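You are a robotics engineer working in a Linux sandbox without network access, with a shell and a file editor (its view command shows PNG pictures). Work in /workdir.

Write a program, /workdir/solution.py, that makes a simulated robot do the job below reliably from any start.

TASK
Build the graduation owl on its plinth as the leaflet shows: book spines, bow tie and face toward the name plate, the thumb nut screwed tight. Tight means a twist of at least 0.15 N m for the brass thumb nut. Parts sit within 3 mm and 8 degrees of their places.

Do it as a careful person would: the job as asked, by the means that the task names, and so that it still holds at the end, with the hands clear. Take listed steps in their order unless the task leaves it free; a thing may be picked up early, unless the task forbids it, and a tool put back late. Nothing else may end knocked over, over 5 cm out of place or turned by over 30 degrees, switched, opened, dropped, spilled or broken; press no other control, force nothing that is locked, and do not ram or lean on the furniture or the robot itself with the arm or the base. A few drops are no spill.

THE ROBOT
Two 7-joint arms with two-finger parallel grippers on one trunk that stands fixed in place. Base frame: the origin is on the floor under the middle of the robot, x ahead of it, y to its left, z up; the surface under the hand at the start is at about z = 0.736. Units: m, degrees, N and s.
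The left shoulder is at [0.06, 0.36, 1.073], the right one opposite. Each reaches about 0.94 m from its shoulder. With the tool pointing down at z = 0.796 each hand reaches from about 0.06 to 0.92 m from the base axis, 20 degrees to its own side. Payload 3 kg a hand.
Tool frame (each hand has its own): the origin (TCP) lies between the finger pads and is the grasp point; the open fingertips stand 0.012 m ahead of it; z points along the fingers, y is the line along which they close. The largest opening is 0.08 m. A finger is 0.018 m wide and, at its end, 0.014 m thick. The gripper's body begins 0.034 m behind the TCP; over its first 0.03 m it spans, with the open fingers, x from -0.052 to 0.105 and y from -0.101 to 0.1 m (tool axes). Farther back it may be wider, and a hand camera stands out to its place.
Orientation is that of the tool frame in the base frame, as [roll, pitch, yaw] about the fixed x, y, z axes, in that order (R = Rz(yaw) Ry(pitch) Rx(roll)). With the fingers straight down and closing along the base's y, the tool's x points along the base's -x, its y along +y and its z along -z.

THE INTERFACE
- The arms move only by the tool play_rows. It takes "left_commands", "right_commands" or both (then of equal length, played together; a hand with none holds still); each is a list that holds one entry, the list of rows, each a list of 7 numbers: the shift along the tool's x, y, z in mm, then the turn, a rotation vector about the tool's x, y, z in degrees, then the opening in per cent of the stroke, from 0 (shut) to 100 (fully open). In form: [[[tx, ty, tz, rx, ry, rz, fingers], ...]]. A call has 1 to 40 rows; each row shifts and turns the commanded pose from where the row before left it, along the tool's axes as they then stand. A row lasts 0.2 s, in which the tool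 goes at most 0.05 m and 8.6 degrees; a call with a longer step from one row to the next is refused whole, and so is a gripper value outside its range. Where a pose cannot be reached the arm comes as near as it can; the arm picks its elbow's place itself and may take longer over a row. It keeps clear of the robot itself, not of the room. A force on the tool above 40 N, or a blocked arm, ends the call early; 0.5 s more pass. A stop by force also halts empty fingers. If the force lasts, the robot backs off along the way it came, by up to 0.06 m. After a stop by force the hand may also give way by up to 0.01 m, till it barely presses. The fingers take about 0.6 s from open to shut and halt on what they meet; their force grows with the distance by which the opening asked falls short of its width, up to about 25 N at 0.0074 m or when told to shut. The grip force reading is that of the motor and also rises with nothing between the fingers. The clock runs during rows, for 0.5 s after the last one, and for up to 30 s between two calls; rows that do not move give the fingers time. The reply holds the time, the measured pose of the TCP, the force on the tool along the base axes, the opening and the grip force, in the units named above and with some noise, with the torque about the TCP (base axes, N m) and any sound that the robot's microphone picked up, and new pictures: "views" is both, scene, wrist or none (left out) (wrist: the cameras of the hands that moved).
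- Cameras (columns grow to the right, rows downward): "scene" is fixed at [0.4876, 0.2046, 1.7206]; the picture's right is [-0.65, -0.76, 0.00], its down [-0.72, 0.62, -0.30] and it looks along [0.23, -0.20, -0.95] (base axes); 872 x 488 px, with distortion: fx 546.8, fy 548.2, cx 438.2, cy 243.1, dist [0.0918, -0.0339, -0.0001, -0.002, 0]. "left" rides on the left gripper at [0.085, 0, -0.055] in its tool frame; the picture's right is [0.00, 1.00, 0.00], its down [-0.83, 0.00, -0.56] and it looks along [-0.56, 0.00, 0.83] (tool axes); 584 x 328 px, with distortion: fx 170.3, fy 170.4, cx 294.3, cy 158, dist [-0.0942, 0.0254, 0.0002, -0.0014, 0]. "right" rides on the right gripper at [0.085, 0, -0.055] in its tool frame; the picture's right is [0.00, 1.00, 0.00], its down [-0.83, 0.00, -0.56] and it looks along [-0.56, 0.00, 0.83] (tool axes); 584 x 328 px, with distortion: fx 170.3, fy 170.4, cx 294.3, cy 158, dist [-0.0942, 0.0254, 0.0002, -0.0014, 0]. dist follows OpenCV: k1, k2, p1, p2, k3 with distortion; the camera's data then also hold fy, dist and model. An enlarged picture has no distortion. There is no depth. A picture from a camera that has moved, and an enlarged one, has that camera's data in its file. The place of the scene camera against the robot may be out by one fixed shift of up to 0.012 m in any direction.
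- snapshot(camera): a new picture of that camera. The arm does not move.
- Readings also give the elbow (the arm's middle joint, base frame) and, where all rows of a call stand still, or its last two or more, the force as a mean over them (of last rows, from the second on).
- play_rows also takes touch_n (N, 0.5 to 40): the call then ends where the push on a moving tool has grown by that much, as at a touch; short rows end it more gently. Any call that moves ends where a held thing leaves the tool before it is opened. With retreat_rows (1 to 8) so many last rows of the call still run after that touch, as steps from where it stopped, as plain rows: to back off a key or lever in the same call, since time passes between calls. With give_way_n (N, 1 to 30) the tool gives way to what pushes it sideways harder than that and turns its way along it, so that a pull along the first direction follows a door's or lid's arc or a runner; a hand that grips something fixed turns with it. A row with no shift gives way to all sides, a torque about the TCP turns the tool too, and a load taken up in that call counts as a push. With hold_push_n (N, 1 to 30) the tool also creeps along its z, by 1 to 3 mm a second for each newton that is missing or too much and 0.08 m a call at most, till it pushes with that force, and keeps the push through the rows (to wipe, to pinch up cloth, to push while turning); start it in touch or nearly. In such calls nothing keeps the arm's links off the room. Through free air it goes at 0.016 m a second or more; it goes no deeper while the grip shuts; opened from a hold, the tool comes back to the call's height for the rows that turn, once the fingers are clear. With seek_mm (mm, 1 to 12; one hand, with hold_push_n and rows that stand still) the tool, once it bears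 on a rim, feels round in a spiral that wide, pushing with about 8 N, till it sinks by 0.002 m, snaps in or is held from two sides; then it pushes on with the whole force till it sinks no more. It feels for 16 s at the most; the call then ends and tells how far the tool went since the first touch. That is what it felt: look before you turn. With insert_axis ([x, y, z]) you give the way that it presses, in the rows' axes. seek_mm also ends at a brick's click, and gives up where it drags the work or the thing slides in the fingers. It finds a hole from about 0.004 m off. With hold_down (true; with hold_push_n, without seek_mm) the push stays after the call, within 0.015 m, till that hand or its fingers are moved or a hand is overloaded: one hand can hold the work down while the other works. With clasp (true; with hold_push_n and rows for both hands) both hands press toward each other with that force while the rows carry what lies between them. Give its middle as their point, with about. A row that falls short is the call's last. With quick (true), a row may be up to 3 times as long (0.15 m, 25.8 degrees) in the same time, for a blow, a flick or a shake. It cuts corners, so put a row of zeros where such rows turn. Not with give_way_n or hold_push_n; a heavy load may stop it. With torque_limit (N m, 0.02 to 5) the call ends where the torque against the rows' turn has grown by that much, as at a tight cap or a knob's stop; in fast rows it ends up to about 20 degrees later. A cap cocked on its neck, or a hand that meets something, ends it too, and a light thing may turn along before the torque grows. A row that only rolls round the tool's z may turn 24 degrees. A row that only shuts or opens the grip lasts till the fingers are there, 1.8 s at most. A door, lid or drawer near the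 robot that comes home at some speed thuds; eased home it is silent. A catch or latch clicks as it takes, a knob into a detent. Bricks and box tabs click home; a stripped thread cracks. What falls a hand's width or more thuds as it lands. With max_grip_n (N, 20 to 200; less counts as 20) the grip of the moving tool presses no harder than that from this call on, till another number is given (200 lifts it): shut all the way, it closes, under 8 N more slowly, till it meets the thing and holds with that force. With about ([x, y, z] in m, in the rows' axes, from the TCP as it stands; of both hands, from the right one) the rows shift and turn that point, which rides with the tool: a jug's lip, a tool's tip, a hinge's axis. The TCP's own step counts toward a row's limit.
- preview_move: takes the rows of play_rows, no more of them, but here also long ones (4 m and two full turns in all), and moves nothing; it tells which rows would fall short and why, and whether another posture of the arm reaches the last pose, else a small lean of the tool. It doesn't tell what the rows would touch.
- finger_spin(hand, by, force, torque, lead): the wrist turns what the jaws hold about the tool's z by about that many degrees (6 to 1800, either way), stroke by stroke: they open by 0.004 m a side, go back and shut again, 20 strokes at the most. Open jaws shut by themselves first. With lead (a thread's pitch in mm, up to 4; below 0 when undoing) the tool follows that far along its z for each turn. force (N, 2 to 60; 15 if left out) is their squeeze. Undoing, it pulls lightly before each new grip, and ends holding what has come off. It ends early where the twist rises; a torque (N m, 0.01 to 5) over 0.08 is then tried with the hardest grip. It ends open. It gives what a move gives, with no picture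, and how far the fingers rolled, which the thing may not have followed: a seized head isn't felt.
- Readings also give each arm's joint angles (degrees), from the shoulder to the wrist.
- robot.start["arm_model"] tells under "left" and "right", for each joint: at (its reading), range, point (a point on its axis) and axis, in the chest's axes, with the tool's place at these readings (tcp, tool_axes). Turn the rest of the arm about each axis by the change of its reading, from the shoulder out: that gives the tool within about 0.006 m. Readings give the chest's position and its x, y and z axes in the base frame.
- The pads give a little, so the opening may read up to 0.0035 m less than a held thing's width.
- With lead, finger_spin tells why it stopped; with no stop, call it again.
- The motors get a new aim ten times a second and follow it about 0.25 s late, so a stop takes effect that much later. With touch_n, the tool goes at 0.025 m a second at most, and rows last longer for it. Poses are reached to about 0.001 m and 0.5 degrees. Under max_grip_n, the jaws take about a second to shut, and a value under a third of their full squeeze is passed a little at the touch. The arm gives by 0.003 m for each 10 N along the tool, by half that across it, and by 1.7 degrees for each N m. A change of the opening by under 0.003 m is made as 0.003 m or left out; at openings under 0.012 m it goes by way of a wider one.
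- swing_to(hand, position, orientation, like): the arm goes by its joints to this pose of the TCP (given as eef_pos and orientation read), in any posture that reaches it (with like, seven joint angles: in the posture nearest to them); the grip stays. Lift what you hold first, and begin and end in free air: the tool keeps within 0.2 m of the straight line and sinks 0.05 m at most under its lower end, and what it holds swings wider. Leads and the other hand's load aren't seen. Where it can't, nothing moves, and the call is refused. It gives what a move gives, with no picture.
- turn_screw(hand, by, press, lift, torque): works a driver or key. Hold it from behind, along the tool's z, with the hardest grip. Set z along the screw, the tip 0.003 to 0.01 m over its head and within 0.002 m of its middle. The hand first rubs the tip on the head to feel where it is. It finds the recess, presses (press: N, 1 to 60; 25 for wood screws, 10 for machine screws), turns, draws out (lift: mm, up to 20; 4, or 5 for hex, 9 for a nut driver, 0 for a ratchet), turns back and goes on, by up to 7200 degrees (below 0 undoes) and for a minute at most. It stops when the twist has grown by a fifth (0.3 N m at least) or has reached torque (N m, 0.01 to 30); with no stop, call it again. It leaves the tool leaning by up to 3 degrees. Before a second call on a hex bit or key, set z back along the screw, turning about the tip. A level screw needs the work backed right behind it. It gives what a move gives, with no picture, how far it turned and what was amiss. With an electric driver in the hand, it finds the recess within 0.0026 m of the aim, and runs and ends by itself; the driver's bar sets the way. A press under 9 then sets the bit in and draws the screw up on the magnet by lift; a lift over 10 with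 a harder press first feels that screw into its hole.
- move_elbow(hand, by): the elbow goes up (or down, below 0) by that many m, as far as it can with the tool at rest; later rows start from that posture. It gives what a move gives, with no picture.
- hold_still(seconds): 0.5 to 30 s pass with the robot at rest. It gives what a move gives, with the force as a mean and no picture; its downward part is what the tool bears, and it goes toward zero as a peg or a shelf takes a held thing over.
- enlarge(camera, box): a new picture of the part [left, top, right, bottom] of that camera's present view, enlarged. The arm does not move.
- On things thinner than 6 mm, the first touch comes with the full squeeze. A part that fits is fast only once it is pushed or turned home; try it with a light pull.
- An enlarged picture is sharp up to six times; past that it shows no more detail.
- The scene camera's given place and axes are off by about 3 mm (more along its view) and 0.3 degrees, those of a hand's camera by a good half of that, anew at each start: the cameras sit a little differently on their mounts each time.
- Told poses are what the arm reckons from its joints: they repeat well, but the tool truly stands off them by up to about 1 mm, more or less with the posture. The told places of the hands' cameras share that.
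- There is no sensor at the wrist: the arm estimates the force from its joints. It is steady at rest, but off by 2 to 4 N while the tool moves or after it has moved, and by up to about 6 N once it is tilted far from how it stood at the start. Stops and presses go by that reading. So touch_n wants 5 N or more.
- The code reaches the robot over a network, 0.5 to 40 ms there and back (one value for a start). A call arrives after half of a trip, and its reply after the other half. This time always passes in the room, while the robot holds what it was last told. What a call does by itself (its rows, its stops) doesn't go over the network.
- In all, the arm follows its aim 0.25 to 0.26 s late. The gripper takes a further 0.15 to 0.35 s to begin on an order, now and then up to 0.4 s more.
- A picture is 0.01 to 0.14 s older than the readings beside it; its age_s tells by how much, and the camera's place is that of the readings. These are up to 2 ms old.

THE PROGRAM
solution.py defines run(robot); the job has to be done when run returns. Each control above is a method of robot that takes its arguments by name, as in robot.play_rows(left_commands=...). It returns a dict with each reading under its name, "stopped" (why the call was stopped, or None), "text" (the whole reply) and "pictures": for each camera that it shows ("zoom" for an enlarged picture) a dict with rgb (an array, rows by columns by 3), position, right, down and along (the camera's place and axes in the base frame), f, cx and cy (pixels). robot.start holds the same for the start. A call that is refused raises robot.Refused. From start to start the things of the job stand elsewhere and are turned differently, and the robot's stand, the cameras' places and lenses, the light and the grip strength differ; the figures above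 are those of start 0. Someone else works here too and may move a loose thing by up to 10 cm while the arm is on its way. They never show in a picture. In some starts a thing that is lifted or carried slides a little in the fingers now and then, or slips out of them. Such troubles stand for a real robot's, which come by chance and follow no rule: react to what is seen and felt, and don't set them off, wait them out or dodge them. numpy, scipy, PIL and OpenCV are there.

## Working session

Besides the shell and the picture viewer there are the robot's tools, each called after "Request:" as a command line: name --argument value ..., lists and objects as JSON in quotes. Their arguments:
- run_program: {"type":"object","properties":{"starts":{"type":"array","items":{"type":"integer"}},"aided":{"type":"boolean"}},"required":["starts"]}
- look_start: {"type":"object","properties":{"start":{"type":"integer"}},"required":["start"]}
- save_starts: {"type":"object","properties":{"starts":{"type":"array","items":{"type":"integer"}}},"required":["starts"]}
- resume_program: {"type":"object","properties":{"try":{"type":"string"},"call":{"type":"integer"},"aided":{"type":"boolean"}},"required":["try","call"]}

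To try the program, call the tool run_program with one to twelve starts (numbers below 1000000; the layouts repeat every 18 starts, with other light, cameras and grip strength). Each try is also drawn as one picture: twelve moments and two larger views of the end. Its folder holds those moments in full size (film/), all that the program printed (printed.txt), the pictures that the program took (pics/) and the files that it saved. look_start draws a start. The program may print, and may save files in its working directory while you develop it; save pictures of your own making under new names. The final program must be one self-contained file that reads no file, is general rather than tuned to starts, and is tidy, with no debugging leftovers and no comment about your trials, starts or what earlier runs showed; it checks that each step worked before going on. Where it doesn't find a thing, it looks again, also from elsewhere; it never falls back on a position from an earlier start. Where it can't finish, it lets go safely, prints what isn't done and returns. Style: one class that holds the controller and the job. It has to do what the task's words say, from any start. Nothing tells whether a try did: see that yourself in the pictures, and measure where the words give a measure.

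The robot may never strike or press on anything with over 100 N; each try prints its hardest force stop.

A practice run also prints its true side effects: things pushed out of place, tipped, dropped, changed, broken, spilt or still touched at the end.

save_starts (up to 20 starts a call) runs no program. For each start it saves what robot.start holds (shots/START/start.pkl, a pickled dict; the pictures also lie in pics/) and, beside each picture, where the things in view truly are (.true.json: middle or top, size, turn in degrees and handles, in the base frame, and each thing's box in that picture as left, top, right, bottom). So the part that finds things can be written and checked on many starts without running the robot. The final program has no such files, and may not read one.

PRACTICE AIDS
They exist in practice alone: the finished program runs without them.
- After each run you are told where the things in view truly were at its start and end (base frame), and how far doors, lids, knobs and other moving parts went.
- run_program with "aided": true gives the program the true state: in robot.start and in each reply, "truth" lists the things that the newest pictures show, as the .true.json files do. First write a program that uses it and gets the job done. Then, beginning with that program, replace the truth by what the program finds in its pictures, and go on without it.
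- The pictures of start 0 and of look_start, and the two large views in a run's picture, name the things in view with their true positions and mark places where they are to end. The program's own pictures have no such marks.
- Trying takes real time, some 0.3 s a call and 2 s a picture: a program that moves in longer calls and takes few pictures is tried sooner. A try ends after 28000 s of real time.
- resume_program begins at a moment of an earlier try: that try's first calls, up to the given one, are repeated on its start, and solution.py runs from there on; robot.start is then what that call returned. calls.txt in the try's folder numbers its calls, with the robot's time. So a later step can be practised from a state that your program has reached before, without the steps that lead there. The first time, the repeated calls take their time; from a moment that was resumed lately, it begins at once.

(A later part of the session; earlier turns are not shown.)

```bash
cd /workdir && cat src/d_find.py src/e_plan.py
```

```text
def settle(name, pose, table):
    """The resting pose that a measured pose is close to, else that pose itself."""
    form = SHAPES[name]
    up = max((pose[:3, :3] @ rest[2, :3] for rest in RESTS[name]), key=lambda axis: axis[2])
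    middle = placed(pose, form.middle[None])[0]
    flat = shift(*middle) @ turn(np.cross(up, Z), np.degrees(1)) @ shift(*-middle) @ pose
    over = placed(flat, form.corners)[:, 2].min() - table
    return shift(z=-over) @ flat if up[2] > 0.997 and abs(over) < 3 * MM else pose


def grade(form, pose, views, others, slack, reach=4 * MM, frame=np.eye(4)):
    """Fits a pose and rates it by its edges and its colours: about 1 to 1.7 for the real thing."""
    pose, share = fit(form, pose, views, slack, others, reach, frame)
    score, area = agreement(form, pose, views, others)
    return 1.5 * share + 0.6 * score / area, pose


def locate(name, guesses, views, others, span, form=None):
    """The best fit of a thing among rough guesses that may be off by span, and its grade."""
    form, tried, starts = form or SHAPES[name], [], []
    slack = (8, 8, 3, 12, 12, 20) if "wing" in name else (8, 8, 1, 1, 1, 20)
    ranked = sweep(form, guesses, views, span, others)
    for score, pose in ranked:
        if len(tried) < 6 and score > max(ranked[0][0] - 0.3, -0.3) and not any(near(pose, p, 1, 20) for p in starts):
            starts.append(pose)
            tried.append(grade(form, pose, views, others, slack, max(5 * MM, form.radius / 16)))
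    quality, pose = max(tried, key=lambda pair: pair[0], default=(-1, guesses[0]))
    if quality > 0.5 and name in LOOK_ALIKE:
        return grade(form, facing(name, form, pose, views, others)[0], views, others, slack)
    return quality, pose


def facing(name, form, pose, views, others):
    """Of the turns in which a thing looks much alike, the one that the views favour, and the
    area in square millimetres by which they do."""
    poses = [pose @ turn(Z, angle) for angle in range(0, 360, LOOK_ALIKE[name])]
    scores = [agreement(form, p, views, others, 70)[0] for p in poses]
    return poses[int(np.argmax(scores))], np.diff(sorted(scores))[-1] / MM ** 2


def ground_map(views, paint, height, stride=1):
    """For each view and each cell of the table, the likeness of a paint at that height, and
    whether the view shows the cell."""
    points = np.dstack([GRID[::stride, ::stride], np.full(GRID[::stride, ::stride].shape[:2], height)])
    pixels = [project(view, points) for view in views]
    return (np.array([sample(paint_map(view, paint), p) for view, p in zip(views, pixels)]),
            np.array([sample(unscreened(view), p) for view, p in zip(views, pixels)]))


def consensus(views, paint, height, stride=1):
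    like, seen = ground_map(views, paint, height, stride)
    return ((like * seen).sum(0) / np.maximum(seen.sum(0), min(2, len(views)))) ** 3


def table_height(views):
    """The height at which the views agree on the books, made exact by their edges."""
    books = [name for name in SHAPES if "book" in name]
    heights = np.arange(0.66, 0.84, 0.004)
    overlap = [sum(consensus(views, SHAPES[name].solids[0].paint, z, 2).sum() for name in books) for z in heights]
    rough, found = map_table(views, heights[np.argmax(overlap)] - 14 * MM), []
    for name in books:
        quality, pose = search(name, SHAPES[name], views, rough, {}, RESTS[name][:1])
        if quality > 0.5:
            quality, pose = grade(SHAPES[name], pose, views, (), (8, 8, 15, 0.2, 0.2, 5), 6 * MM)
            found += [pose[2, 3]] * bool(quality > FOUND)
    return float(np.median(found)) if found else None


def map_table(views, height):
    """The table's height and maps of it: what some view shows in its grey, what is bare table,
    what is bulky or lies off the table, and what is covered but has table before and beside it."""
    like, seen = ground_map(views, PAINT["table"], height)
    clear = (like * seen).max(0)
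    bulky = cv2.morphologyEx(np.uint8(clear < 0.5), cv2.MORPH_OPEN, np.ones((44, 44)))
    bulky = ndimage.binary_fill_holes(cv2.morphologyEx(bulky, cv2.MORPH_CLOSE, np.ones((44, 44))))
    patches = ndimage.label(widen(np.uint8(clear < 0.5), 12 * MM) == 0)[0]
    bare = widen(np.uint8(patches == 1 + np.bincount(patches.ravel(), minlength=2)[1:].argmax()), 12 * MM)
    covered = np.maximum.accumulate(bare, 0) & np.maximum.accumulate(bare[:, ::-1], 1)[:, ::-1] & ~bare
    return Record(z=height, clear=clear, bare=bare > 0, bulky=widen(np.uint8(bulky), 8 * MM) > 0,
                  covered=covered > 0)


def search(name, form, views, table, known, rests):
    """Looks for a thing all over the table, away from the known things."""
    seed = form.solids[0]
    centre = seed.corners.mean(0)
    radius = norm((seed.corners - centre)[:, :2], axis=1).max() / CELL
    like = consensus(views, seed.paint, table.z + np.median([placed(r, centre[None])[0, 2] for r in rests]))
    like[table.bulky] = 0
    others = [(SHAPES[other], pose) for other, pose in known.items()]
    like[widen(relief(others, below=table.z + 20 * MM), 10 * MM) > 0] = 0
    y, x = np.ogrid[-40:41, -40:41]
    ring = (abs(np.hypot(x, y) - radius - 4) < 2).astype(np.float32)
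    merit = (ndimage.gaussian_filter(like, 0.4 * radius) - cv2.filter2D(like, -1, ring / ring.sum())) \
        * cv2.filter2D(table.clear, -1, ring / ring.sum()) ** 2
    peaks = np.argwhere((merit == ndimage.maximum_filter(merit, 15)) & (merit > 0.02))
    best = (-1, None)
    for i, j in sorted(peaks, key=lambda peak: -merit[tuple(peak)])[:4]:
        closest = best_views(views, np.r_[GRID[i, j], table.z + 15 * MM])
        quality, pose = locate(name, turned_about(name, GRID[i, j], table.z, rests), closest, others, 11 * MM, form)
        middle = placed(pose, form.middle[None])
        if quality > best[0] and all(norm(placed(p, f.middle[None]) - middle) > 15 * MM for f, p in others):
            best = quality, pose
        if best[0] > SURE:
            break
    return best


def best_views(views, point, count=3):
    """The nearest views that show a point."""
    showing = [view for view in views if sample(unscreened(view), project(view, point + box(1, 1, 1) * 15 * MM)).mean() > 0.7]
    return sorted(showing, key=lambda view: norm(view.position - point))[:count] or views[:1]


def turned_about(name, place, table, rests):
    """Poses of a thing in all its turns, with its main piece over a place on the table."""
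    centre = SHAPES[name].solids[0].corners.mean(0)
    poses = [turn(Z, yaw) @ rest for rest in rests
             for yaw in range(0, SYMMETRY.get(name, 360) if abs(rest[2, 2]) > 0.99 else 360, 15)]
    return [shift(*(place - placed(pose, centre[None])[0, :2]), table) @ pose for pose in poses]


def find_leaflet(views, table):
    """The leaflet, from the near edges of paper-coloured areas that the views agree on."""
    paper = ndimage.uniform_filter(consensus(views, PAINT["paper"], table + 10 * MM) ** 0.3, (9, 130))
    rise = (paper - np.roll(paper, 9, axis=0)) * (GRID[..., 0] < 1.05)
    peaks = np.argwhere((rise == ndimage.maximum_filter(rise, 50)) & (rise > 0))
    found = [(-1, None)]
    for peak in sorted(map(tuple, peaks), key=lambda peak: -rise[peak])[:4]:
        guesses = [shift(*GRID[peak], table) @ turn(Z, yaw) for yaw in range(-110, -69, 4)]
        rough = sweep(SHAPES["leaflet"], guesses, views, 60 * MM)[0][1]
        found.append(locate("leaflet", [rough @ turn(Z, yaw) for yaw in (-4, -2, 0, 2, 4)], views, (), 20 * MM))
    return max(found, key=lambda pair: pair[0])


def widen(heights, margin):
    size = 2 * int(round(margin / CELL)) + 1
    return cv2.dilate(heights, cv2.getStructuringElement(cv2.MORPH_ELLIPSE, (size, size)))


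def relief(things, below=np.inf):
    """The height of (shape, pose) pairs over each cell of the table's grid; 0 where there is none."""
    heights = np.zeros(GRID.shape[:2], np.float32)
    pieces = [placed(pose, piece.corners) for form, pose in things for piece in form.solids]
    for corners in sorted(pieces, key=lambda c: c[:, 2].max()):
        if corners[:, 2].min() < below:
            cells = np.round((corners[:, 1::-1] - GRID[0, 0, ::-1]) / CELL * 16).astype(np.int32)
            cv2.fillConvexPoly(heights, cv2.convexHull(cells), float(corners[:, 2].max()), shift=4)
    return heights


# ---------------------------------------------------------------- reach and clearance

DOWN = turn(Y, 180)  # fingers down, the camera toward -x
SIDE = {"left": 1, "right": -1}
OTHER = {"left": "right", "right": "left"}
HIGH = 1.04  # a height of the tool that clears all that stands on the table
PARK = {hand: shift(0.41, 0.38 * SIDE[hand], HIGH) @ DOWN for hand in HANDS}
PALM = shape(*hand_shape(0).solids[4:])
FOREARM = shape(solid("any", np.vstack([lathe([(50, -115), (50, 115)], 8)[:, [0, 2, 1]], lathe([(58, -390)], 8)]), 0))


def forearm_pose(shoulder, tools):
    """Where the forearm of an arm with its elbow up is for tool poses: at the wrist, y along
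    the wrist's hinge and z pointing away from the elbow."""
    upper, lower = 0.3266, 0.3928
    axis = tools[..., :3, 2]
    hub = tools[..., :3, 3] - 0.207 * axis - shoulder
    hinge = unit(np.cross(Z, hub))
    for _ in range(6):
        wrist = hub - 0.088 * unit(np.cross(axis, hinge))
        span, plane = norm(wrist, axis=-1), unit(np.cross(Z, wrist))
        dip = np.arccos(np.clip((span ** 2 + lower ** 2 - upper ** 2) / (2 * span * lower), -1, 1)) + 0.2116
        along = unit(wrist) * np.cos(dip)[..., None] + unit(np.cross(plane, wrist)) * np.sin(dip)[..., None]
        straight = np.clip(dot(along, axis), 0, 1)[..., None] ** 2  # near a straight wrist the elbow helps out
        hinge = unit(np.cross(along, axis) + 0.8 * straight * plane + 0.3 * hinge)
    poses, across = np.array(tools), unit(np.cross(hinge, along))
    poses[..., :3, :] = np.stack([across, np.cross(along, across), along, wrist + shoulder], -1)
    return poses


def crowding(hand, joints, wall):
    """How near joints are to the other hand at rest or to a wall on the left; over 1 is too near."""
    apart = norm(joints[..., :2] - PARK[OTHER[hand]][:2, 3], axis=-1)
    return np.maximum((0.45 - apart) / 0.17, (joints[..., 1] + 0.18 - wall) / 0.06)


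def strain(hand, shoulder, tools, wall):
    """How hard tool poses are for an arm: 0 is easy, infinite is out of reach or crowded."""
    arm = forearm_pose(shoulder, tools)
    hinge, along, wrist = (arm[..., :3, k] for k in (1, 2, 3))
    axis, point = tools[..., :3, 2], tools[..., :3, 3]
    span, out = norm(wrist - shoulder, axis=-1), unit(np.cross(axis, hinge))
    twist = np.degrees(np.arccos(np.clip(dot(hinge, unit(np.cross(Z, wrist - shoulder))), -1, 1)))
    flex = np.degrees(np.arctan2(dot(np.cross(along, axis), hinge), dot(along, axis)))
    roll = SIDE[hand] * np.degrees(np.arctan2(-dot(tools[..., :3, 1], out), -dot(tools[..., :3, 0], out)))
    joints = np.array([point - 0.06 * axis, point - 0.207 * axis, wrist])
    used = [(span - 0.64) / 0.074, (0.4 - span) / 0.12, (twist - 45) / 85, (abs(flex - 73) - 48) / 50,
            (abs((roll + 225) % 360 - 180) - 120) / 36, crowding(hand, joints, wall).max(0)]
    used = np.maximum(used, 0)
    cocked = np.maximum(axis[..., 2] - along[..., 2] + 0.05, 0) * np.maximum(dot(along, axis), 0)
    return np.where(used.max(0) < 1, 2 * (used ** 3).sum(0) + 9 * cocked, np.inf)


def kinematics(model, angles):
    """The tool's pose, and a point and the axis of each joint, for joint angles; in the chest's axes."""
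    link, points, axes = np.eye(4), [], []
    for point, axis, angle in zip(np.array(model["point"]), np.array(model["axis"]), angles - model["at"]):
        points.append(link[:3, :3] @ point + link[:3, 3])
        axes.append(link[:3, :3] @ axis)
        link = link @ shift(*point) @ turn(axis, angle) @ shift(*-point)
    tool = shift(*model["tcp"])
    tool[:3, :3] = np.transpose(model["tool_axes"])
    return link @ tool, np.array(points), np.array(axes)


def rehearse(model, angles, way):
    """Follows tool poses with the least motion of the joints, as the arm does. Gives, for each pose,
    the miss, how near (in degrees) each joint is to its end, and the place of the elbow."""
    angles, (low, high) = np.array(angles, float), np.transpose(model["range"])
    misses, spare, elbows = [], [], []
    for goal in way:
        for _ in range(3):
            tool, points, axes = kinematics(model, angles)
            rates = np.r_[np.cross(axes, tool[:3, 3] - points).T, 0.3 * axes.T]
            miss = np.r_[goal[:3, 3] - tool[:3, 3], 0.3 * np.radians(rotvec(goal @ inv(tool)))]
            angles += np.degrees(rates.T @ np.linalg.solve(rates @ rates.T + 2e-4 * np.eye(6), miss))
        misses.append(norm(miss))
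        spare.append(np.minimum(angles - low, high - angles))
        elbows.append(points[3])
    return np.array(misses), np.array(spare), np.array(elbows)


def tilt_of(tool):
    """The turn about a level axis that leans the tool from straight down, as a rotation vector."""
    return unit(np.cross(-Z, tool[:3, 2])) * np.degrees(np.arccos(np.clip(-tool[2, 2], -1, 1)))


def swings(start, goal):
    """The two straight ways between tool poses, spinning one way round or the other, in small steps."""
    first, last = tilt_of(start), tilt_of(goal)
    upright = turn(-first) @ shift(*-start[:3, 3]) @ start
    short = rotvec(turn(-last) @ goal @ inv(upright))[2]
    for spin in (short, short - np.copysign(360, short)):
        count = 2 * int(max(gap(start, goal)[0] / 0.04, np.hypot(spin, norm(last - first)) / 7.5) + 1)
        yield np.array([shift(*(start[:3, 3] + s * (goal[:3, 3] - start[:3, 3]))) @ turn(first + s * (last - first))
                        @ turn(Z, s * spin) @ upright for s in np.linspace(0, 1, count + 1)])


def summit(things):
    """The highest point of (shape, pose) pairs over each small patch of the table."""
    points = np.vstack([placed(pose, form.skin) for form, pose in things])
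    points = points[np.argsort(-points[:, 2])]
    return points[np.unique(np.round(points[:, :2] / (2 * MM)) @ (1, 4096), return_index=True)[1]]


def rise_needed(things, cloud, floor, margin):
    """How far (shape, pose) pairs have to go up (below 0: may go down) to stay above a floor and
    above a cloud of points, keeping a margin."""
    need = -np.inf
    for form, pose in things:
        corners = placed(pose, form.corners)
        need = max(need, floor + margin - corners[:, 2].min())
        nearby = under(cloud, corners, margin)
        for piece in form.solids:
            points = under(nearby, placed(pose, piece.corners), margin)
            if len(points):
                normals = piece.planes[:, :3] @ pose[:3, :3].T
                slope = normals[:, 2:] + 1e-9
                meet = (normals @ (points - pose[:3, 3]).T + piece.planes[:, 3:] - margin) / slope
                first, last = meet[slope[:, 0] > 0].max(0), meet[slope[:, 0] < 0].min(0)
                need = last.max(where=last > first, initial=need)
    return need


def under(cloud, corners, margin):
    low, high = corners.min(0) - margin, corners.max(0) + margin
    x, y = cloud[:, 0], cloud[:, 1]
    return cloud[(x > low[0]) & (x < high[0]) & (y > low[1]) & (y < high[1])]


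# ---------------------------------------------------------------- grips and seats

def grip(yaw, lean, height, width, out=0.0, keep=2.0, ahead=3.0, cost=0.0, skew=np.eye(4)):
    """A grip on a part. The fingers close along the part's y, turned by yaw, on a point at that
    height, out from its axis and ahead of the TCP. They lean about that line (above 0: the
    camera goes up) and their tips keep above the part's foot. Opened, they clear its width."""
    pose = turn(Z, yaw) @ at(out) @ DOWN @ turn(Y, lean) @ at(z=-ahead)
    pose = at(z=height) @ skew @ pose
    lowest = placed(pose, box(9.5, width / 2, (-6.5, 12)) * MM)[:, 2].min() / MM
    return Record(pose=at(z=max(0, keep - lowest)) @ pose, width=width, cost=cost + (lean < -20))


def grips_for(name):
    leans = (-32, -18, 0, 20, 35, 50)
    steep = (-55, -42) + leans + (43, 65, 115, 135, 160, 180, -160, -135)
    if "book" in name:
        length, width = np.ptp(SHAPES[name].corners, axis=0)[:2] / MM
        return ([grip(yaw, lean, 8, width, out, ahead=0, keep=2.5) for yaw in (0, 180) for lean in leans
                 for out in (-31, 0, 31) if out * lean >= 0]
                + [grip(yaw, lean, 8, length, out, cost=1) for yaw in (90, 270) for lean in leans
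                   for out in (-17, 0, 17) if out * lean >= 0 and length < 77])
    if name == "body":
        return [grip(yaw, lean, 30 if abs(lean) < 90 else 24, 55, ahead=4, cost=abs(lean) / 100)
                for yaw in range(0, 360, 20) for lean in steep]
    if name == "head":
        return [grip(yaw + half, lean, 22, 56, ahead=4, cost=2 * (abs(yaw) > 20) + abs(lean) / 100)
                for half in (90, 270) for yaw in (0, 16, -16, 60, -60) for lean in steep]
    if name == "collar":
        return ([grip(yaw + half, lean, 6, 27.2, keep=3) for half in (90, 270) for yaw in (0, 14, -14, 28, -28)
                 for lean in leans + (43,)]
                + [grip(yaw, lean, 6, 42, keep=2.5, cost=3, skew=at(y=-7.4)) for yaw in (0, 180) for lean in leans])
    if name == "mortarboard":
        return [grip(yaw, lean, 14, 56, out, cost=abs(lean) / 100) for yaw in range(0, 360, 90) for lean in leans
                for out in (-17, 0, 17) if out * lean > 0 or not out]
    if name == "tassel":
        return [grip(yaw + half, lean, 3, 20.8, -0.15 * np.sign(lean) * (45 - abs(lean)), keep=1.5,
                     cost=abs(lean) / 15 + abs(yaw) / 100)
                for half in (0, 180) for yaw in (0, 20, -20, 40, -40) for lean in (-30, -15, 0, 15, 30)]
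    if name == "nut":
        return [grip(yaw, lean, 5, 25, keep=2.5) for yaw in range(0, 360, 15) for lean in leans]
    if name == "plinth":
        return [grip(yaw, lean, 168, 10, ahead=2, cost=abs(lean) / 30) for yaw in range(0, 360, 90)
                for lean in (-40, -20, 0, 20, 40)]
    skews = [(np.eye(4), 0)] + [(turn(axis, 15), 3) for axis in (X, -X, Z, -Z)]
    return [grip(yaw, lean, 29.4, 36, out * (abs(lean) > 30), keep=-99, ahead=4, cost=cost, skew=skew)
            for yaw, out in ((0, 2), (180, -2)) for lean in range(-114, 121, 12) for skew, cost in skews]


GRIPS = {name: grips_for(name) for name in SHAPES if name not in ("leaflet", "stand")}
HOOKS = [turn(Z, yaw) @ at(SLOT - TAB, 0, -BRIDGE) for yaw in (0, 180)]  # wings in a pair of slots
SEATS = {  # the parts' places on the plinth, in the leaflet's order
    "red book": [at(z=14)], "green book": [at(z=30)], "blue book": [at(z=46)], "body": [at(z=62)],
    "wing": [at(z=114) @ hook for hook in HOOKS], "second wing": [at(z=114) @ hook for hook in HOOKS],
    "collar": [at(z=114)], "head": [at(z=126)],
    "mortarboard": [at(z=166) @ turn(Z, yaw) for yaw in range(0, 360, 90)],
    "tassel": [at(z=182) @ turn(Z, -20)],
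    "nut": [at(z=188) @ turn(Z, yaw) for yaw in range(0, 360, 30)],
}
FALLS = dict.fromkeys(("wing", "second wing", "tassel", "nut"), 0.3)  # the fall in mm that costs 1, else 3
PLAY = {"wing": 10, "second wing": 10, "nut": 20}  # by how many degrees a seated part may seem to be off, else 7
OWL = {name: seats[name == "second wing"] for name, seats in SEATS.items()}


@lru_cache(None)
def seating_grips(name):
    """The grips by which a part can be taken all the way to its place on the owl."""
    before = list(OWL)[:list(OWL).index(name)]
    cloud = summit([(SHAPES["plinth"], np.eye(4))] + [(SHAPES[part], OWL[part]) for part in before])
    return [grip for grip in GRIPS[name] if (name != "nut" or grip.pose[2, 2] < -0.999) and all(
        rise_needed([(hand_shape(min(80, round(grip.width + extra))), OWL[name] @ grip.pose)], cloud, 0, MM)
        < 2 * FALLS.get(name, 3) * MM for extra in (0, 12))]


def cheapest_route(first, stops, last, gripping, regrip=7.0):
    """The cheapest chain of grips from a start over up to three stops to an end. first holds a cost
    for each grip, stops and last a row of them for each place. Gives the cost and, for each
    move, the grip and the place at which it ends."""
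    holding, links = [first], []
    for _ in range(3 if len(stops) else 0):
        arrive = holding[-1] + stops
        leave = arrive.min(1)[:, None] + stops + gripping + regrip
        holding.append(leave.min(0))
        links.append((arrive.argmin(1), leave.argmin(0)))
    totals = np.array(holding)[:, None] + last
    moves, end, choice = np.unravel_index(totals.argmin(), totals.shape)
    route = [(choice, end)]
    for came_with, came_from in reversed(links[:moves]):
        stop = came_from[route[0][0]]
        route.insert(0, (came_with[stop], stop))
    return totals.min(), route
```

```bash
cd /workdir && sed -n 1,420p src/f_job.py
```

```text
# ---------------------------------------------------------------- the job

STATIONS = [[(0.55, 0.33), (0.68, 0.2), (0.55, -0.28), (0.68, -0.08), (0.55, 0.02)],
            [(0.72, -0.24), (0.52, -0.12), (0.73, 0.07), (0.52, 0.16), (0.72, 0.34), (0.58, 0.48)]]
POST_MARKS = [box(6, 6, (176, POST)) * MM, box(55, 42, (0, 14)) * MM]  # what to zoom in on
SLOT_MARKS = [box(22, 12, (52.5, 53)) * MM]
HOOK_MARKS = [box(24, (-42, -18), (58.5, 59)) * MM]
STILL = [0.0] * 6
TOUCH = 9  # N
TWIST, PITCH = 0.2, 1  # N m, with a margin; mm a turn


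class OwlBuilder:
    """Moves the arms, keeps track of the things and builds the owl. A step that fails raises RuntimeError."""

    def __init__(self, robot):
        self.robot, self.reading, self.troubles = robot, robot.start, (RuntimeError, robot.Refused)
        self.chest = shift(*robot.start["chest position"])
        self.arms = {hand: Record(model=model, shoulder=self.chest[:3, 3] + model["point"][1], aim=self.tool(hand),
                                  jaws=80, picture=None, mount=None, offset=np.zeros(3), tint=None)
                     for hand, model in robot.start["arm_model"].items() if hand in HANDS}
        self.known = {}  # poses of the things
        self.built = {}  # poses of the mounted parts on the plinth
        self.handled = set()  # things that have been in a hand
        self.suspects = set()  # things that have been looked for anew in this step
        self.owl = SHAPES["plinth"]  # the plinth and the mounted parts as one shape
        self.tight = False
        self.held = None
        self.table = None
        self.wall = 0.55  # the room is free at least this far to the left
        self.sites = []  # places where the table is known to be, since things have lain there
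        self.clutter = np.zeros((0, 3))
        self.seats = dict(SEATS)

    # ------------------------------------------------------------ moving

    def tool(self, hand):
        pose = shift(*self.reading[hand + "_eef_pos"])
        pose[:3, :3] = Rotation.from_euler("xyz", self.reading[hand + "_orientation"], degrees=True).as_matrix()
        return pose

    def opening(self, hand):
        return self.reading[hand + "_opening"] / MM

    def effort(self, hand, tools):
        return strain(hand, self.arms[hand].shoulder, tools, self.wall)

    def follow(self, hand, path, pace=45, **options):
        """Moves a hand along poses, by at most pace millimetres a row. Tells whether it got there."""
        arm = self.arms[hand]
        poses = [blend(arm.aim, self.tool(hand), 0.5) if len(path) else arm.aim]
        for goal in path:
            start, (way, angle) = poses[-1], gap(poses[-1], goal)
            count = int(max(way / (pace * MM), angle / 8.4)) + 1
            poses += [blend(start, goal, (k + 1) / count) for k in range(count)]
        steps = [inv(a) @ b for a, b in zip(poses, poses[1:])]
        rows = [[*step[:3, 3] / MM, *rotvec(step)] for step in steps] + [STILL] * 2
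        rows = [[float(value) for value in (*row, arm.jaws / 0.8)] for row in rows]
        for first in range(0, len(rows), 40):
            self.reading = self.robot.play_rows(**{hand + "_commands": [rows[first:first + 40]]}, **options)
            if self.reading["stopped"]:
                break
        arrived = not self.reading["stopped"] and near(self.tool(hand), poses[-1], 4 * MM, 3)
        arm.aim = poses[-1] if arrived else self.tool(hand)
        if self.held:
            self.note(self.held.name, self.tool(self.held.hand) @ self.held.pose)
            if "left the tool" in str(self.reading["stopped"]) or self.opening(self.held.hand) < 0.5 * self.held.width:
                name, self.held = self.held.name, None
                self.forget(name)
                raise RuntimeError(f"the {name} has slipped out of the hand")
        return arrived

    def reach(self, hand, path, **options):
        if not self.follow(hand, path, **options):
            raise RuntimeError(f"the {hand} hand did not get there ({self.reading['stopped'] or 'out of reach'})")

    def set_jaws(self, hand, opening):
        self.arms[hand].jaws = min(opening, 80)
        for _ in range(3):
            before = self.opening(hand)
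            self.follow(hand, [])
            if min(abs(self.opening(hand) - other) for other in (before, self.arms[hand].jaws)) < 1.5:
                return

    def arm_at(self, hand, tool, opening):
        return [(hand_shape(min(round(opening), 80)), tool), (FOREARM, forearm_pose(self.arms[hand].shoulder, tool))]

    def headroom(self, hand, tools, margin=12 * MM):
        """For each tool pose, the lowest height over it at which the arm and its load are clear."""
        if not self.table:
            return np.full(len(tools), HIGH)
        cloud, load = self.cloud(self.held and self.held.name), [self.held] * bool(self.held)
        opening = max(self.opening(hand), self.arms[hand].jaws)
        return np.array([tool[2, 3] + max(0, rise_needed(
            self.arm_at(hand, tool, opening) + [(SHAPES[held.name], tool @ held.pose) for held in load],
            cloud, self.table.z, margin)) for tool in tools])

    def toil(self, hand, way):
        """What it costs an arm to follow tool poses from its present posture."""
        miss, spare, elbows = rehearse(self.arms[hand].model, self.reading[hand + "_joint angles"], inv(self.chest) @ way)
        joints = np.array([placed(self.chest, elbows), way[:, :3, 3], way[:, :3, 3] - 0.207 * way[:, :3, 2]])
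        crowded = crowding(hand, joints, self.wall).max(0)
        if crowded.max() > max(1.2, crowded[0] + 0.1):
            return np.inf
        return len(way) / 15 + miss.max() / (3 * MM) + max(0, 10 - spare.min()) / 4

    def best_way(self, hand, goal):
        """The easiest of a few ways from where a hand is to a pose, and its cost."""
        options = []
        for way in swings(self.tool(hand), goal):
            bowed = way.copy()
            bowed[:, :2, 3] += (np.sin(np.linspace(0, np.pi, len(way)))[:, None] ** 2
                                * ((0.62, 0.2 * SIDE[hand]) - way[len(way) // 2, :2, 3]))
            options += [(self.toil(hand, way[::2]), way), (self.toil(hand, bowed[::2]) + 1 + 40 / len(way), bowed)]
            if options[0][0] < 2.5:
                break
        return min(options, key=lambda option: option[0])

    def travel(self, hand, goal):
        """Takes a hand to a pose over all that is in the way; the other hand makes room."""
        if goal is not PARK[hand]:
            self.park(OTHER[hand])
        cost, way = self.best_way(hand, goal)
        if cost > 10:
            self.unwind(hand)
            cost, way = self.best_way(hand, goal)
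        if cost > 30:
            raise RuntimeError(f"the {hand} hand has no free way")
        floor = ndimage.maximum_filter1d(self.headroom(hand, way), 5)
        way[:, 2, 3] = np.minimum(np.maximum.accumulate(floor), np.maximum.accumulate(floor[::-1])[::-1])
        self.reach(hand, [way[0], *way[::2], way[-1], goal], pace=40 if way[:, 1, 3].max() < self.wall - 0.16 else 20)
        self.raise_elbow(hand)

    def unwind(self, hand):
        """Lifts a hand and swings its arm back into the posture that it started in."""
        self.follow(hand, [shift(z=HIGH + 0.03 - self.tool(hand)[2, 3]) @ self.tool(hand)])
        if self.tool(hand)[2, 3] > HIGH - 0.04:
            self.reading = self.robot.swing_to(hand=hand, position=[0.56, 0.22 * SIDE[hand], HIGH + 0.03],
                                               orientation=[180, 0, 180], like=self.arms[hand].model["at"])
            self.arms[hand].aim = self.tool(hand)

    def raise_elbow(self, hand):
        """Brings an elbow that has swung far to a side back up, while the wrist is well bent."""
        angles = np.array(self.reading[hand + "_joint angles"])
        points = kinematics(self.arms[hand].model, angles)[1]
        line, elbow = points[4] - points[1], points[3] - points[1]
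        if unit(np.cross(line, elbow)) @ unit(np.cross(line, Z)) < 0.9 and angles[5] > 35:
            with suppress(self.robot.Refused):
                self.reading = self.robot.move_elbow(hand=hand, by=0.25)
            self.follow(hand, [self.arms[hand].aim])

    def park(self, hand):
        if not near(self.tool(hand), PARK[hand], 0.02, 10):
            self.travel(hand, PARK[hand])

    # ------------------------------------------------------------ looking

    def things(self, *but):
        return [(SHAPES[name], pose) for name, pose in self.known.items() if name not in but]

    def single_out(self, name):
        """The shape of a loose thing, and all the other things; the plinth takes its parts along."""
        return (self.owl, self.things(name, *self.built)) if name == "plinth" else (SHAPES.get(name), self.things(name))

    def cloud(self, but):
        """The tops of all that is on the table but for one loose thing."""
        return np.vstack([summit(self.single_out(but)[1]), self.clutter])

    def view(self, hand, picture, palette=PALETTE):
        arm, tool = self.arms[hand], self.tool(hand)
        screens = [(fingers_shape(round(self.opening(hand))), tool)]
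        return make_view(picture, tool[:3, :3] @ arm.offset, screens, arm.tint, palette)

    def overview(self, hand, sharp=True):
        """All that a hand's camera sees."""
        tiles = [self.robot.enlarge(camera=hand, box=[x, y, x + 220, y + 124])["pictures"]["zoom"]
                 for y in (0, 112) for x in (0, 182, 364) if sharp]
        return self.view(hand, panorama(self.robot.snapshot(camera=hand)["pictures"][hand], tiles))

    def pixels(self, hand, tool, points):
        """Where points lie in the whole picture of a hand's camera, for a pose of its tool."""
        arm = self.arms[hand]
        rays = placed(inv(tool @ shift(*arm.offset) @ arm.mount), points)
        rays[:, 2] = np.maximum(rays[:, 2], 0.4 * norm(rays, axis=1))
        return lens(arm.picture, rays)

    def zoom(self, hand, points, palette=GLARE):
        """An enlarged view of the surroundings of some points."""
        size = np.array(self.arms[hand].picture["rgb"].shape[1::-1])
        pixels = np.clip(self.pixels(hand, self.tool(hand), points), 0, size)
        extent = size * np.clip(((np.ptp(pixels, axis=0) * 1.1 + 16) / size).max(), 0.17, 1)
        corner = np.clip((pixels.min(0) + pixels.max(0) - extent) / 2, 0, size - extent)
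        frame = [int(value) for value in (*corner, *(corner + extent))]
        return self.view(hand, self.robot.enlarge(camera=hand, box=frame)["pictures"]["zoom"], palette)

    def close_up(self, hand, name, palette=GLARE):
        return self.zoom(hand, placed(self.known[name], SHAPES[name].corners), palette)

    def calibrate(self, hand):
        """Learns how a camera sits on its hand from where it sees the fingertips."""
        arm = self.arms[hand]
        self.set_jaws(hand, 24)
        arm.picture, tool = self.robot.snapshot(camera=hand)["pictures"][hand], self.tool(hand)
        camera = np.eye(4)
        camera[:3] = np.transpose([arm.picture[key] for key in ("right", "down", "along", "position")])
        arm.mount, arm.tint = inv(tool) @ camera, make_view(panorama(arm.picture)).tint
        pads = pad_shape(self.opening(hand))
        view = self.zoom(hand, placed(tool, pads.corners))
        view.screens = []
        seen, share = max((fit(pads, tool @ at(0, y, z), [view], (3, 3, 3, 0.01, 0.01, 0.01), reach=3 * MM)
                           for y in (-2, 0, 2) for z in (-2, 0, 2)), key=lambda pair: pair[1])
        if share > 0.2:
            arm.offset = -(inv(tool) @ seen)[:3, 3]
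        self.set_jaws(hand, 80)

    def note(self, name, pose):
        """Keeps a measured pose; the mounted parts go with the plinth."""
        self.known[name] = pose
        if name in self.built:
            self.built[name] = inv(self.known["plinth"]) @ pose
        self.known.update({part: self.known["plinth"] @ seat for part, seat in self.built.items()})

    def forget(self, name):
        for lost in [name, *(self.built if name == "plinth" else ())]:
            self.known.pop(lost, None)

    def shift_table(self, rise):
        """Corrects the height of the table and of what rests on it."""
        for name, pose in list(self.known.items()):
            if abs(placed(pose, SHAPES[name].corners)[:, 2].min() - self.table.z) < 0.1 * MM:
                self.note(name, shift(z=rise) @ pose)
        self.table.z += rise

    def survey(self, *wanted):
        """Looks over the table till the wanted things are found, from more places if need be."""
        views = []
        for stations in STATIONS:
            for x, y in stations:
                hand = self.held.hand if self.held else "left" if y > 0.05 else "right"
                if np.isfinite(self.effort(hand, shift(x, y, HIGH) @ DOWN)):
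                    self.arms[hand].jaws = 0 if self.held else 80
                    self.travel(hand, shift(x, y, HIGH) @ DOWN)
                    if self.arms[hand].picture is None:
                        self.calibrate(hand)
                    views.append(self.overview(hand))
                    views[-1].screens += [(SHAPES[self.held.name], self.known[self.held.name])] if self.held else []
            height = self.table.z if self.table else table_height(views)
            if height is None:
                continue
            self.table = map_table(views, height)
            doubtful = self.identify(views)
            self.note_room(doubtful)
            for name in doubtful:
                self.examine(name)
            if all(name in self.known for name in ("plinth", *wanted)):
                return
        if "plinth" not in self.known:
            raise RuntimeError("the plinth is not to be seen")

    def identify(self, views):
        """Finds the things in views of the table. Gives those that want a closer look."""
        doubtful = []
        for name in set(self.known) - {"leaflet", self.held and self.held.name, *self.built}:
            (form, others), pose = self.single_out(name), self.known[name]
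            closest = best_views(views, pose[:3, 3])
            if norm(closest[0].position - pose[:3, 3]) < 0.48:
                quality, pose = grade(form, pose, closest, others, (3, 3, 0.01, 0.01, 0.01, 5))
                self.note(name, pose)
                if quality < FOUND:
                    self.forget(name)
        for name in SHAPES:
            if name not in self.known and name not in self.built:
                quality, pose = self.find(name, views)
                if quality > FAINT:
                    form, others = self.single_out(name)
                    self.note(name, settle(name, pose, self.table.z))
                    unclear = name in LOOK_ALIKE and facing(name, form, pose, views, others)[1] < 200
                    doubtful += [name] * bool(name != "leaflet" and (quality < 0.95 or unclear))
        return doubtful

    def find(self, name, views):
        """The best candidate for a thing and its grade."""
        if name == "leaflet":
            return find_leaflet(views, self.table.z)
        (form, others), found, guesses = self.single_out(name), [(-1, None)], []
        if name == "tassel" and "stand" in self.known:
            guesses += [self.known["stand"] @ PEG @ turn(Z, yaw) for yaw in range(0, 360, 10)]
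        if name in self.handled and name in SEATS and "plinth" in self.known:
            step = 10 if name == "tassel" else 180 if "wing" in name else 90
            guesses += [self.known["plinth"] @ turn(Z, yaw) @ OWL[name] @ at(z=4 * (name == "nut"))
                        for yaw in range(0, SYMMETRY.get(name, 360), step)]
        if guesses:
            found.append(locate(name, guesses, best_views(views, guesses[-1][:3, 3], 5), others, 3 * MM))
        for rests, handicap in ((RESTS[name][:1], 0), (RESTS[name][1:], 0.1)):
            if rests and max(quality for quality, _ in found) < (SURE if name in self.handled else FOUND + 0.05):
                quality, pose = search(name, form, views, self.table, self.known, rests)
                found.append((quality - handicap, pose))
        return max(found, key=lambda pair: pair[0])

    def note_room(self, doubtful):
        """Takes what covers the table and is none of the known things for a low obstacle, and the
        room for free to a little beyond the things that are sure."""
        unknown = self.table.covered & (widen(relief(self.things()), 15 * MM) == 0)
        cells = GRID[ndimage.binary_opening(unknown, np.ones((9, 9)))][::3]
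        self.clutter = np.c_[cells, np.full(len(cells), self.table.z + 32 * MM)]
        for form, pose in self.things("leaflet", *doubtful):
            if pose[2, 3] < self.table.z + 0.05:
                self.wall = max(self.wall, placed(pose, form.corners)[:, 1].max() + 0.23)
                self.sites.append(pose[:2, 3])

    def hidden(self, hand, tool, points, *but):
        """The share of some points that a hand's camera would not see from a pose of its tool."""
        arm = self.arms[hand]
        things = [(fingers_shape(round(self.opening(hand))), tool), *self.things(*but, self.held and self.held.name)]
        if self.held:
            things.append((SHAPES[self.held.name], tool @ self.held.pose))
        eye, pixels = (tool @ arm.mount)[:3, 3], self.pixels(hand, tool, points)
        outside = ((pixels < 10) | (pixels > np.array(arm.picture["rgb"].shape[1::-1]) - 10)).any(1)
        return (outside | (cast(things, eye, points - eye)[0] < 0.99)).mean()

    def look_at(self, name, bearing, dip=45):
        """A close view of a thing, as nearly as can be from a bearing in its own axes or the opposite one."""
        form, pose = SHAPES[name], self.known[name]
        points, middle = placed(pose, form.corners), placed(pose, form.middle[None])[0]
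        wanted, options = (level(pose) @ turn(Z, bearing))[:3, 1], []
        for hand in [self.held.hand] if self.held else HANDS:
            arm = self.arms[hand]
            back = shift(*-placed(arm.mount, np.array([(0, -0.2, 1)]) * (0.12 + 1.3 * form.radius))[0])
            tools = np.array([shift(*middle) @ turn(Z, yaw) @ DOWN @ turn(Y, dip - 67) @ back for yaw in range(0, 360, 15)])
            tools = tools[np.isfinite(self.effort(hand, tools))]
            for tool, height in zip(tools, self.headroom(hand, tools, 20 * MM)):
                rise = height - tool[2, 3]
                tool = shift(z=rise) @ tool
                options.append((self.effort(hand, tool) + 4 * abs(tool[:3, 1] @ wanted) + 30 * rise
                                + 10 * self.hidden(hand, tool, points, name, *self.built)
                                + 3 * gap(tool, arm.aim)[0] + gap(tool, arm.aim)[1] / 100, hand, tool))
        cost, hand, tool = min(options, key=lambda option: option[0], default=(np.inf, None, None))
        if not np.isfinite(cost):
            return []
        self.travel(hand, tool)
        return [self.close_up(hand, name, PALETTE)]

    def examine(self, name):
        """Measures a thing from two sides, and forgets it if it is not there."""
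        views = self.look_at(name, 30) + self.look_at(name, -30)
        if not views:
            return
        form, pose = SHAPES[name], self.known[name]
        guesses = [pose @ turn(Z, yaw) for yaw in (-20, 0, 20)]
        if "wing" in name:
            guesses += turned_about(name, placed(pose, form.solids[0].corners).mean(0)[:2], self.table.z, RESTS[name])
        quality, pose = locate(name, guesses, views, self.things(name), 6 * MM)
        if quality < FOUND:
            self.forget(name)
            return
        self.note(name, settle(name, pose, self.table.z))

    def measure(self, name, views, slack=(4, 4, 1, 0.5, 0.5, 10), turns=(0,)):
        """Measures a thing near its known place."""
        form, others = SHAPES[name], self.things(name)
        starts = [self.known[name] @ turn(Z, yaw) for yaw in turns]
        quality, pose = max((grade(form, start, views, others, slack) for start in starts), key=lambda pair: pair[0])
        if quality < SURE:
            start = sweep(form, starts, views, 10 * MM, others)[0][1]
            quality, pose = max((quality, pose), grade(form, start, views, others, slack), key=lambda pair: pair[0])
        if quality < FOUND:
            raise RuntimeError(f"the {name} is not where it was")
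        self.note(name, pose)

    def check_surroundings(self, hand, point):
        """Makes sure that the loose things round a point have not been moved."""
        view = self.overview(hand, sharp=False)
        for name in set(self.known) - {"leaflet", *self.built, *self.suspects}:
            (form, others), pose = self.single_out(name), self.known[name]
            score, area = colour_score(form, pose, view, box(1, 1, 0)[::2] * 2 * MM, others)
            if norm(pose[:3, 3] - point) < 0.22 and area > form.radius ** 2 / 3 and score.max() < -0.3 * area:
                if grade(form, pose, [self.close_up(hand, name)], others, (3, 3, 1, 1, 1, 5))[0] < FOUND / 2:
                    self.suspects.add(name)
                    raise RuntimeError(f"the {name} is not where it was")

    def screened(self, hand, tool, name, pose):
        """The share of a thing at a pose that other things hide from a hand's camera."""
        eye, skin = (tool @ self.arms[hand].mount)[:3, 3], SHAPES[name].skin
        return (cast(self.single_out(name)[1], eye, placed(pose, skin[::len(skin) // 150]) - eye)[0] < 0.95).mean()

    def check_grasp(self):
        """Measures the thing in the hand. Tells whether it has stayed put since the last look."""
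        held = self.held
        form, tool, others = SHAPES[held.name], self.tool(held.hand), self.things(held.name)
        if self.screened(held.hand, tool, held.name, tool @ held.pose) > 0.4:
            return True
        views = [self.close_up(held.hand, held.name)]

        def attempt(start, slack):
            quality, pose = grade(form, tool @ start, views, others, slack, 3 * MM, tool)
            return quality, inv(tool) @ pose

        quality, pose = attempt(held.prior, (1, 1, 1, 1.5, 3, 2))
        if quality < held.quality - 0.15 or not near(pose, held.prior, 1.5 * MM, 3):
            sinks = [shift(*-tool[2, :3] * depth * MM) for depth in (0, 4, 8)]
            starts = [pose] + [sink @ turn(Y, angle) @ held.prior for sink in sinks for angle in (-24, -12, 0, 12, 24)]
            loose, slid = max((attempt(start, (4, 1, 4, 4, 12, 4)) for start in starts), key=lambda pair: pair[0])
            if loose > quality + 0.05:
                quality, pose, held.prior = loose, slid, slid
        held.quality = quality
        if quality < FAINT:
            raise RuntimeError(f"the {held.name} has turned in the hand")
        steady, held.pose = near(pose, held.pose, 1.2 * MM, 2.5), pose
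        self.note(held.name, tool @ pose)
        return steady

    def sight(self, over, name, marks):
        """Measures a thing from two places beside a pose of the loaded hand, with the same turn of
        the hand, and then takes the hand there. Each of the marks is a set of points to zoom in on."""
        hand, views, rays = self.held.hand, [], []
        tool, spot = over @ inv(self.held.pose), placed(self.known[name], marks[0])
        tools = np.array([shift(*move * MM) @ tool for move in lathe([(35, 15), (60, 15), (85, 25), (60, 50)], 12)])
        tools[:, 2, 3] = self.headroom(hand, tools)
```

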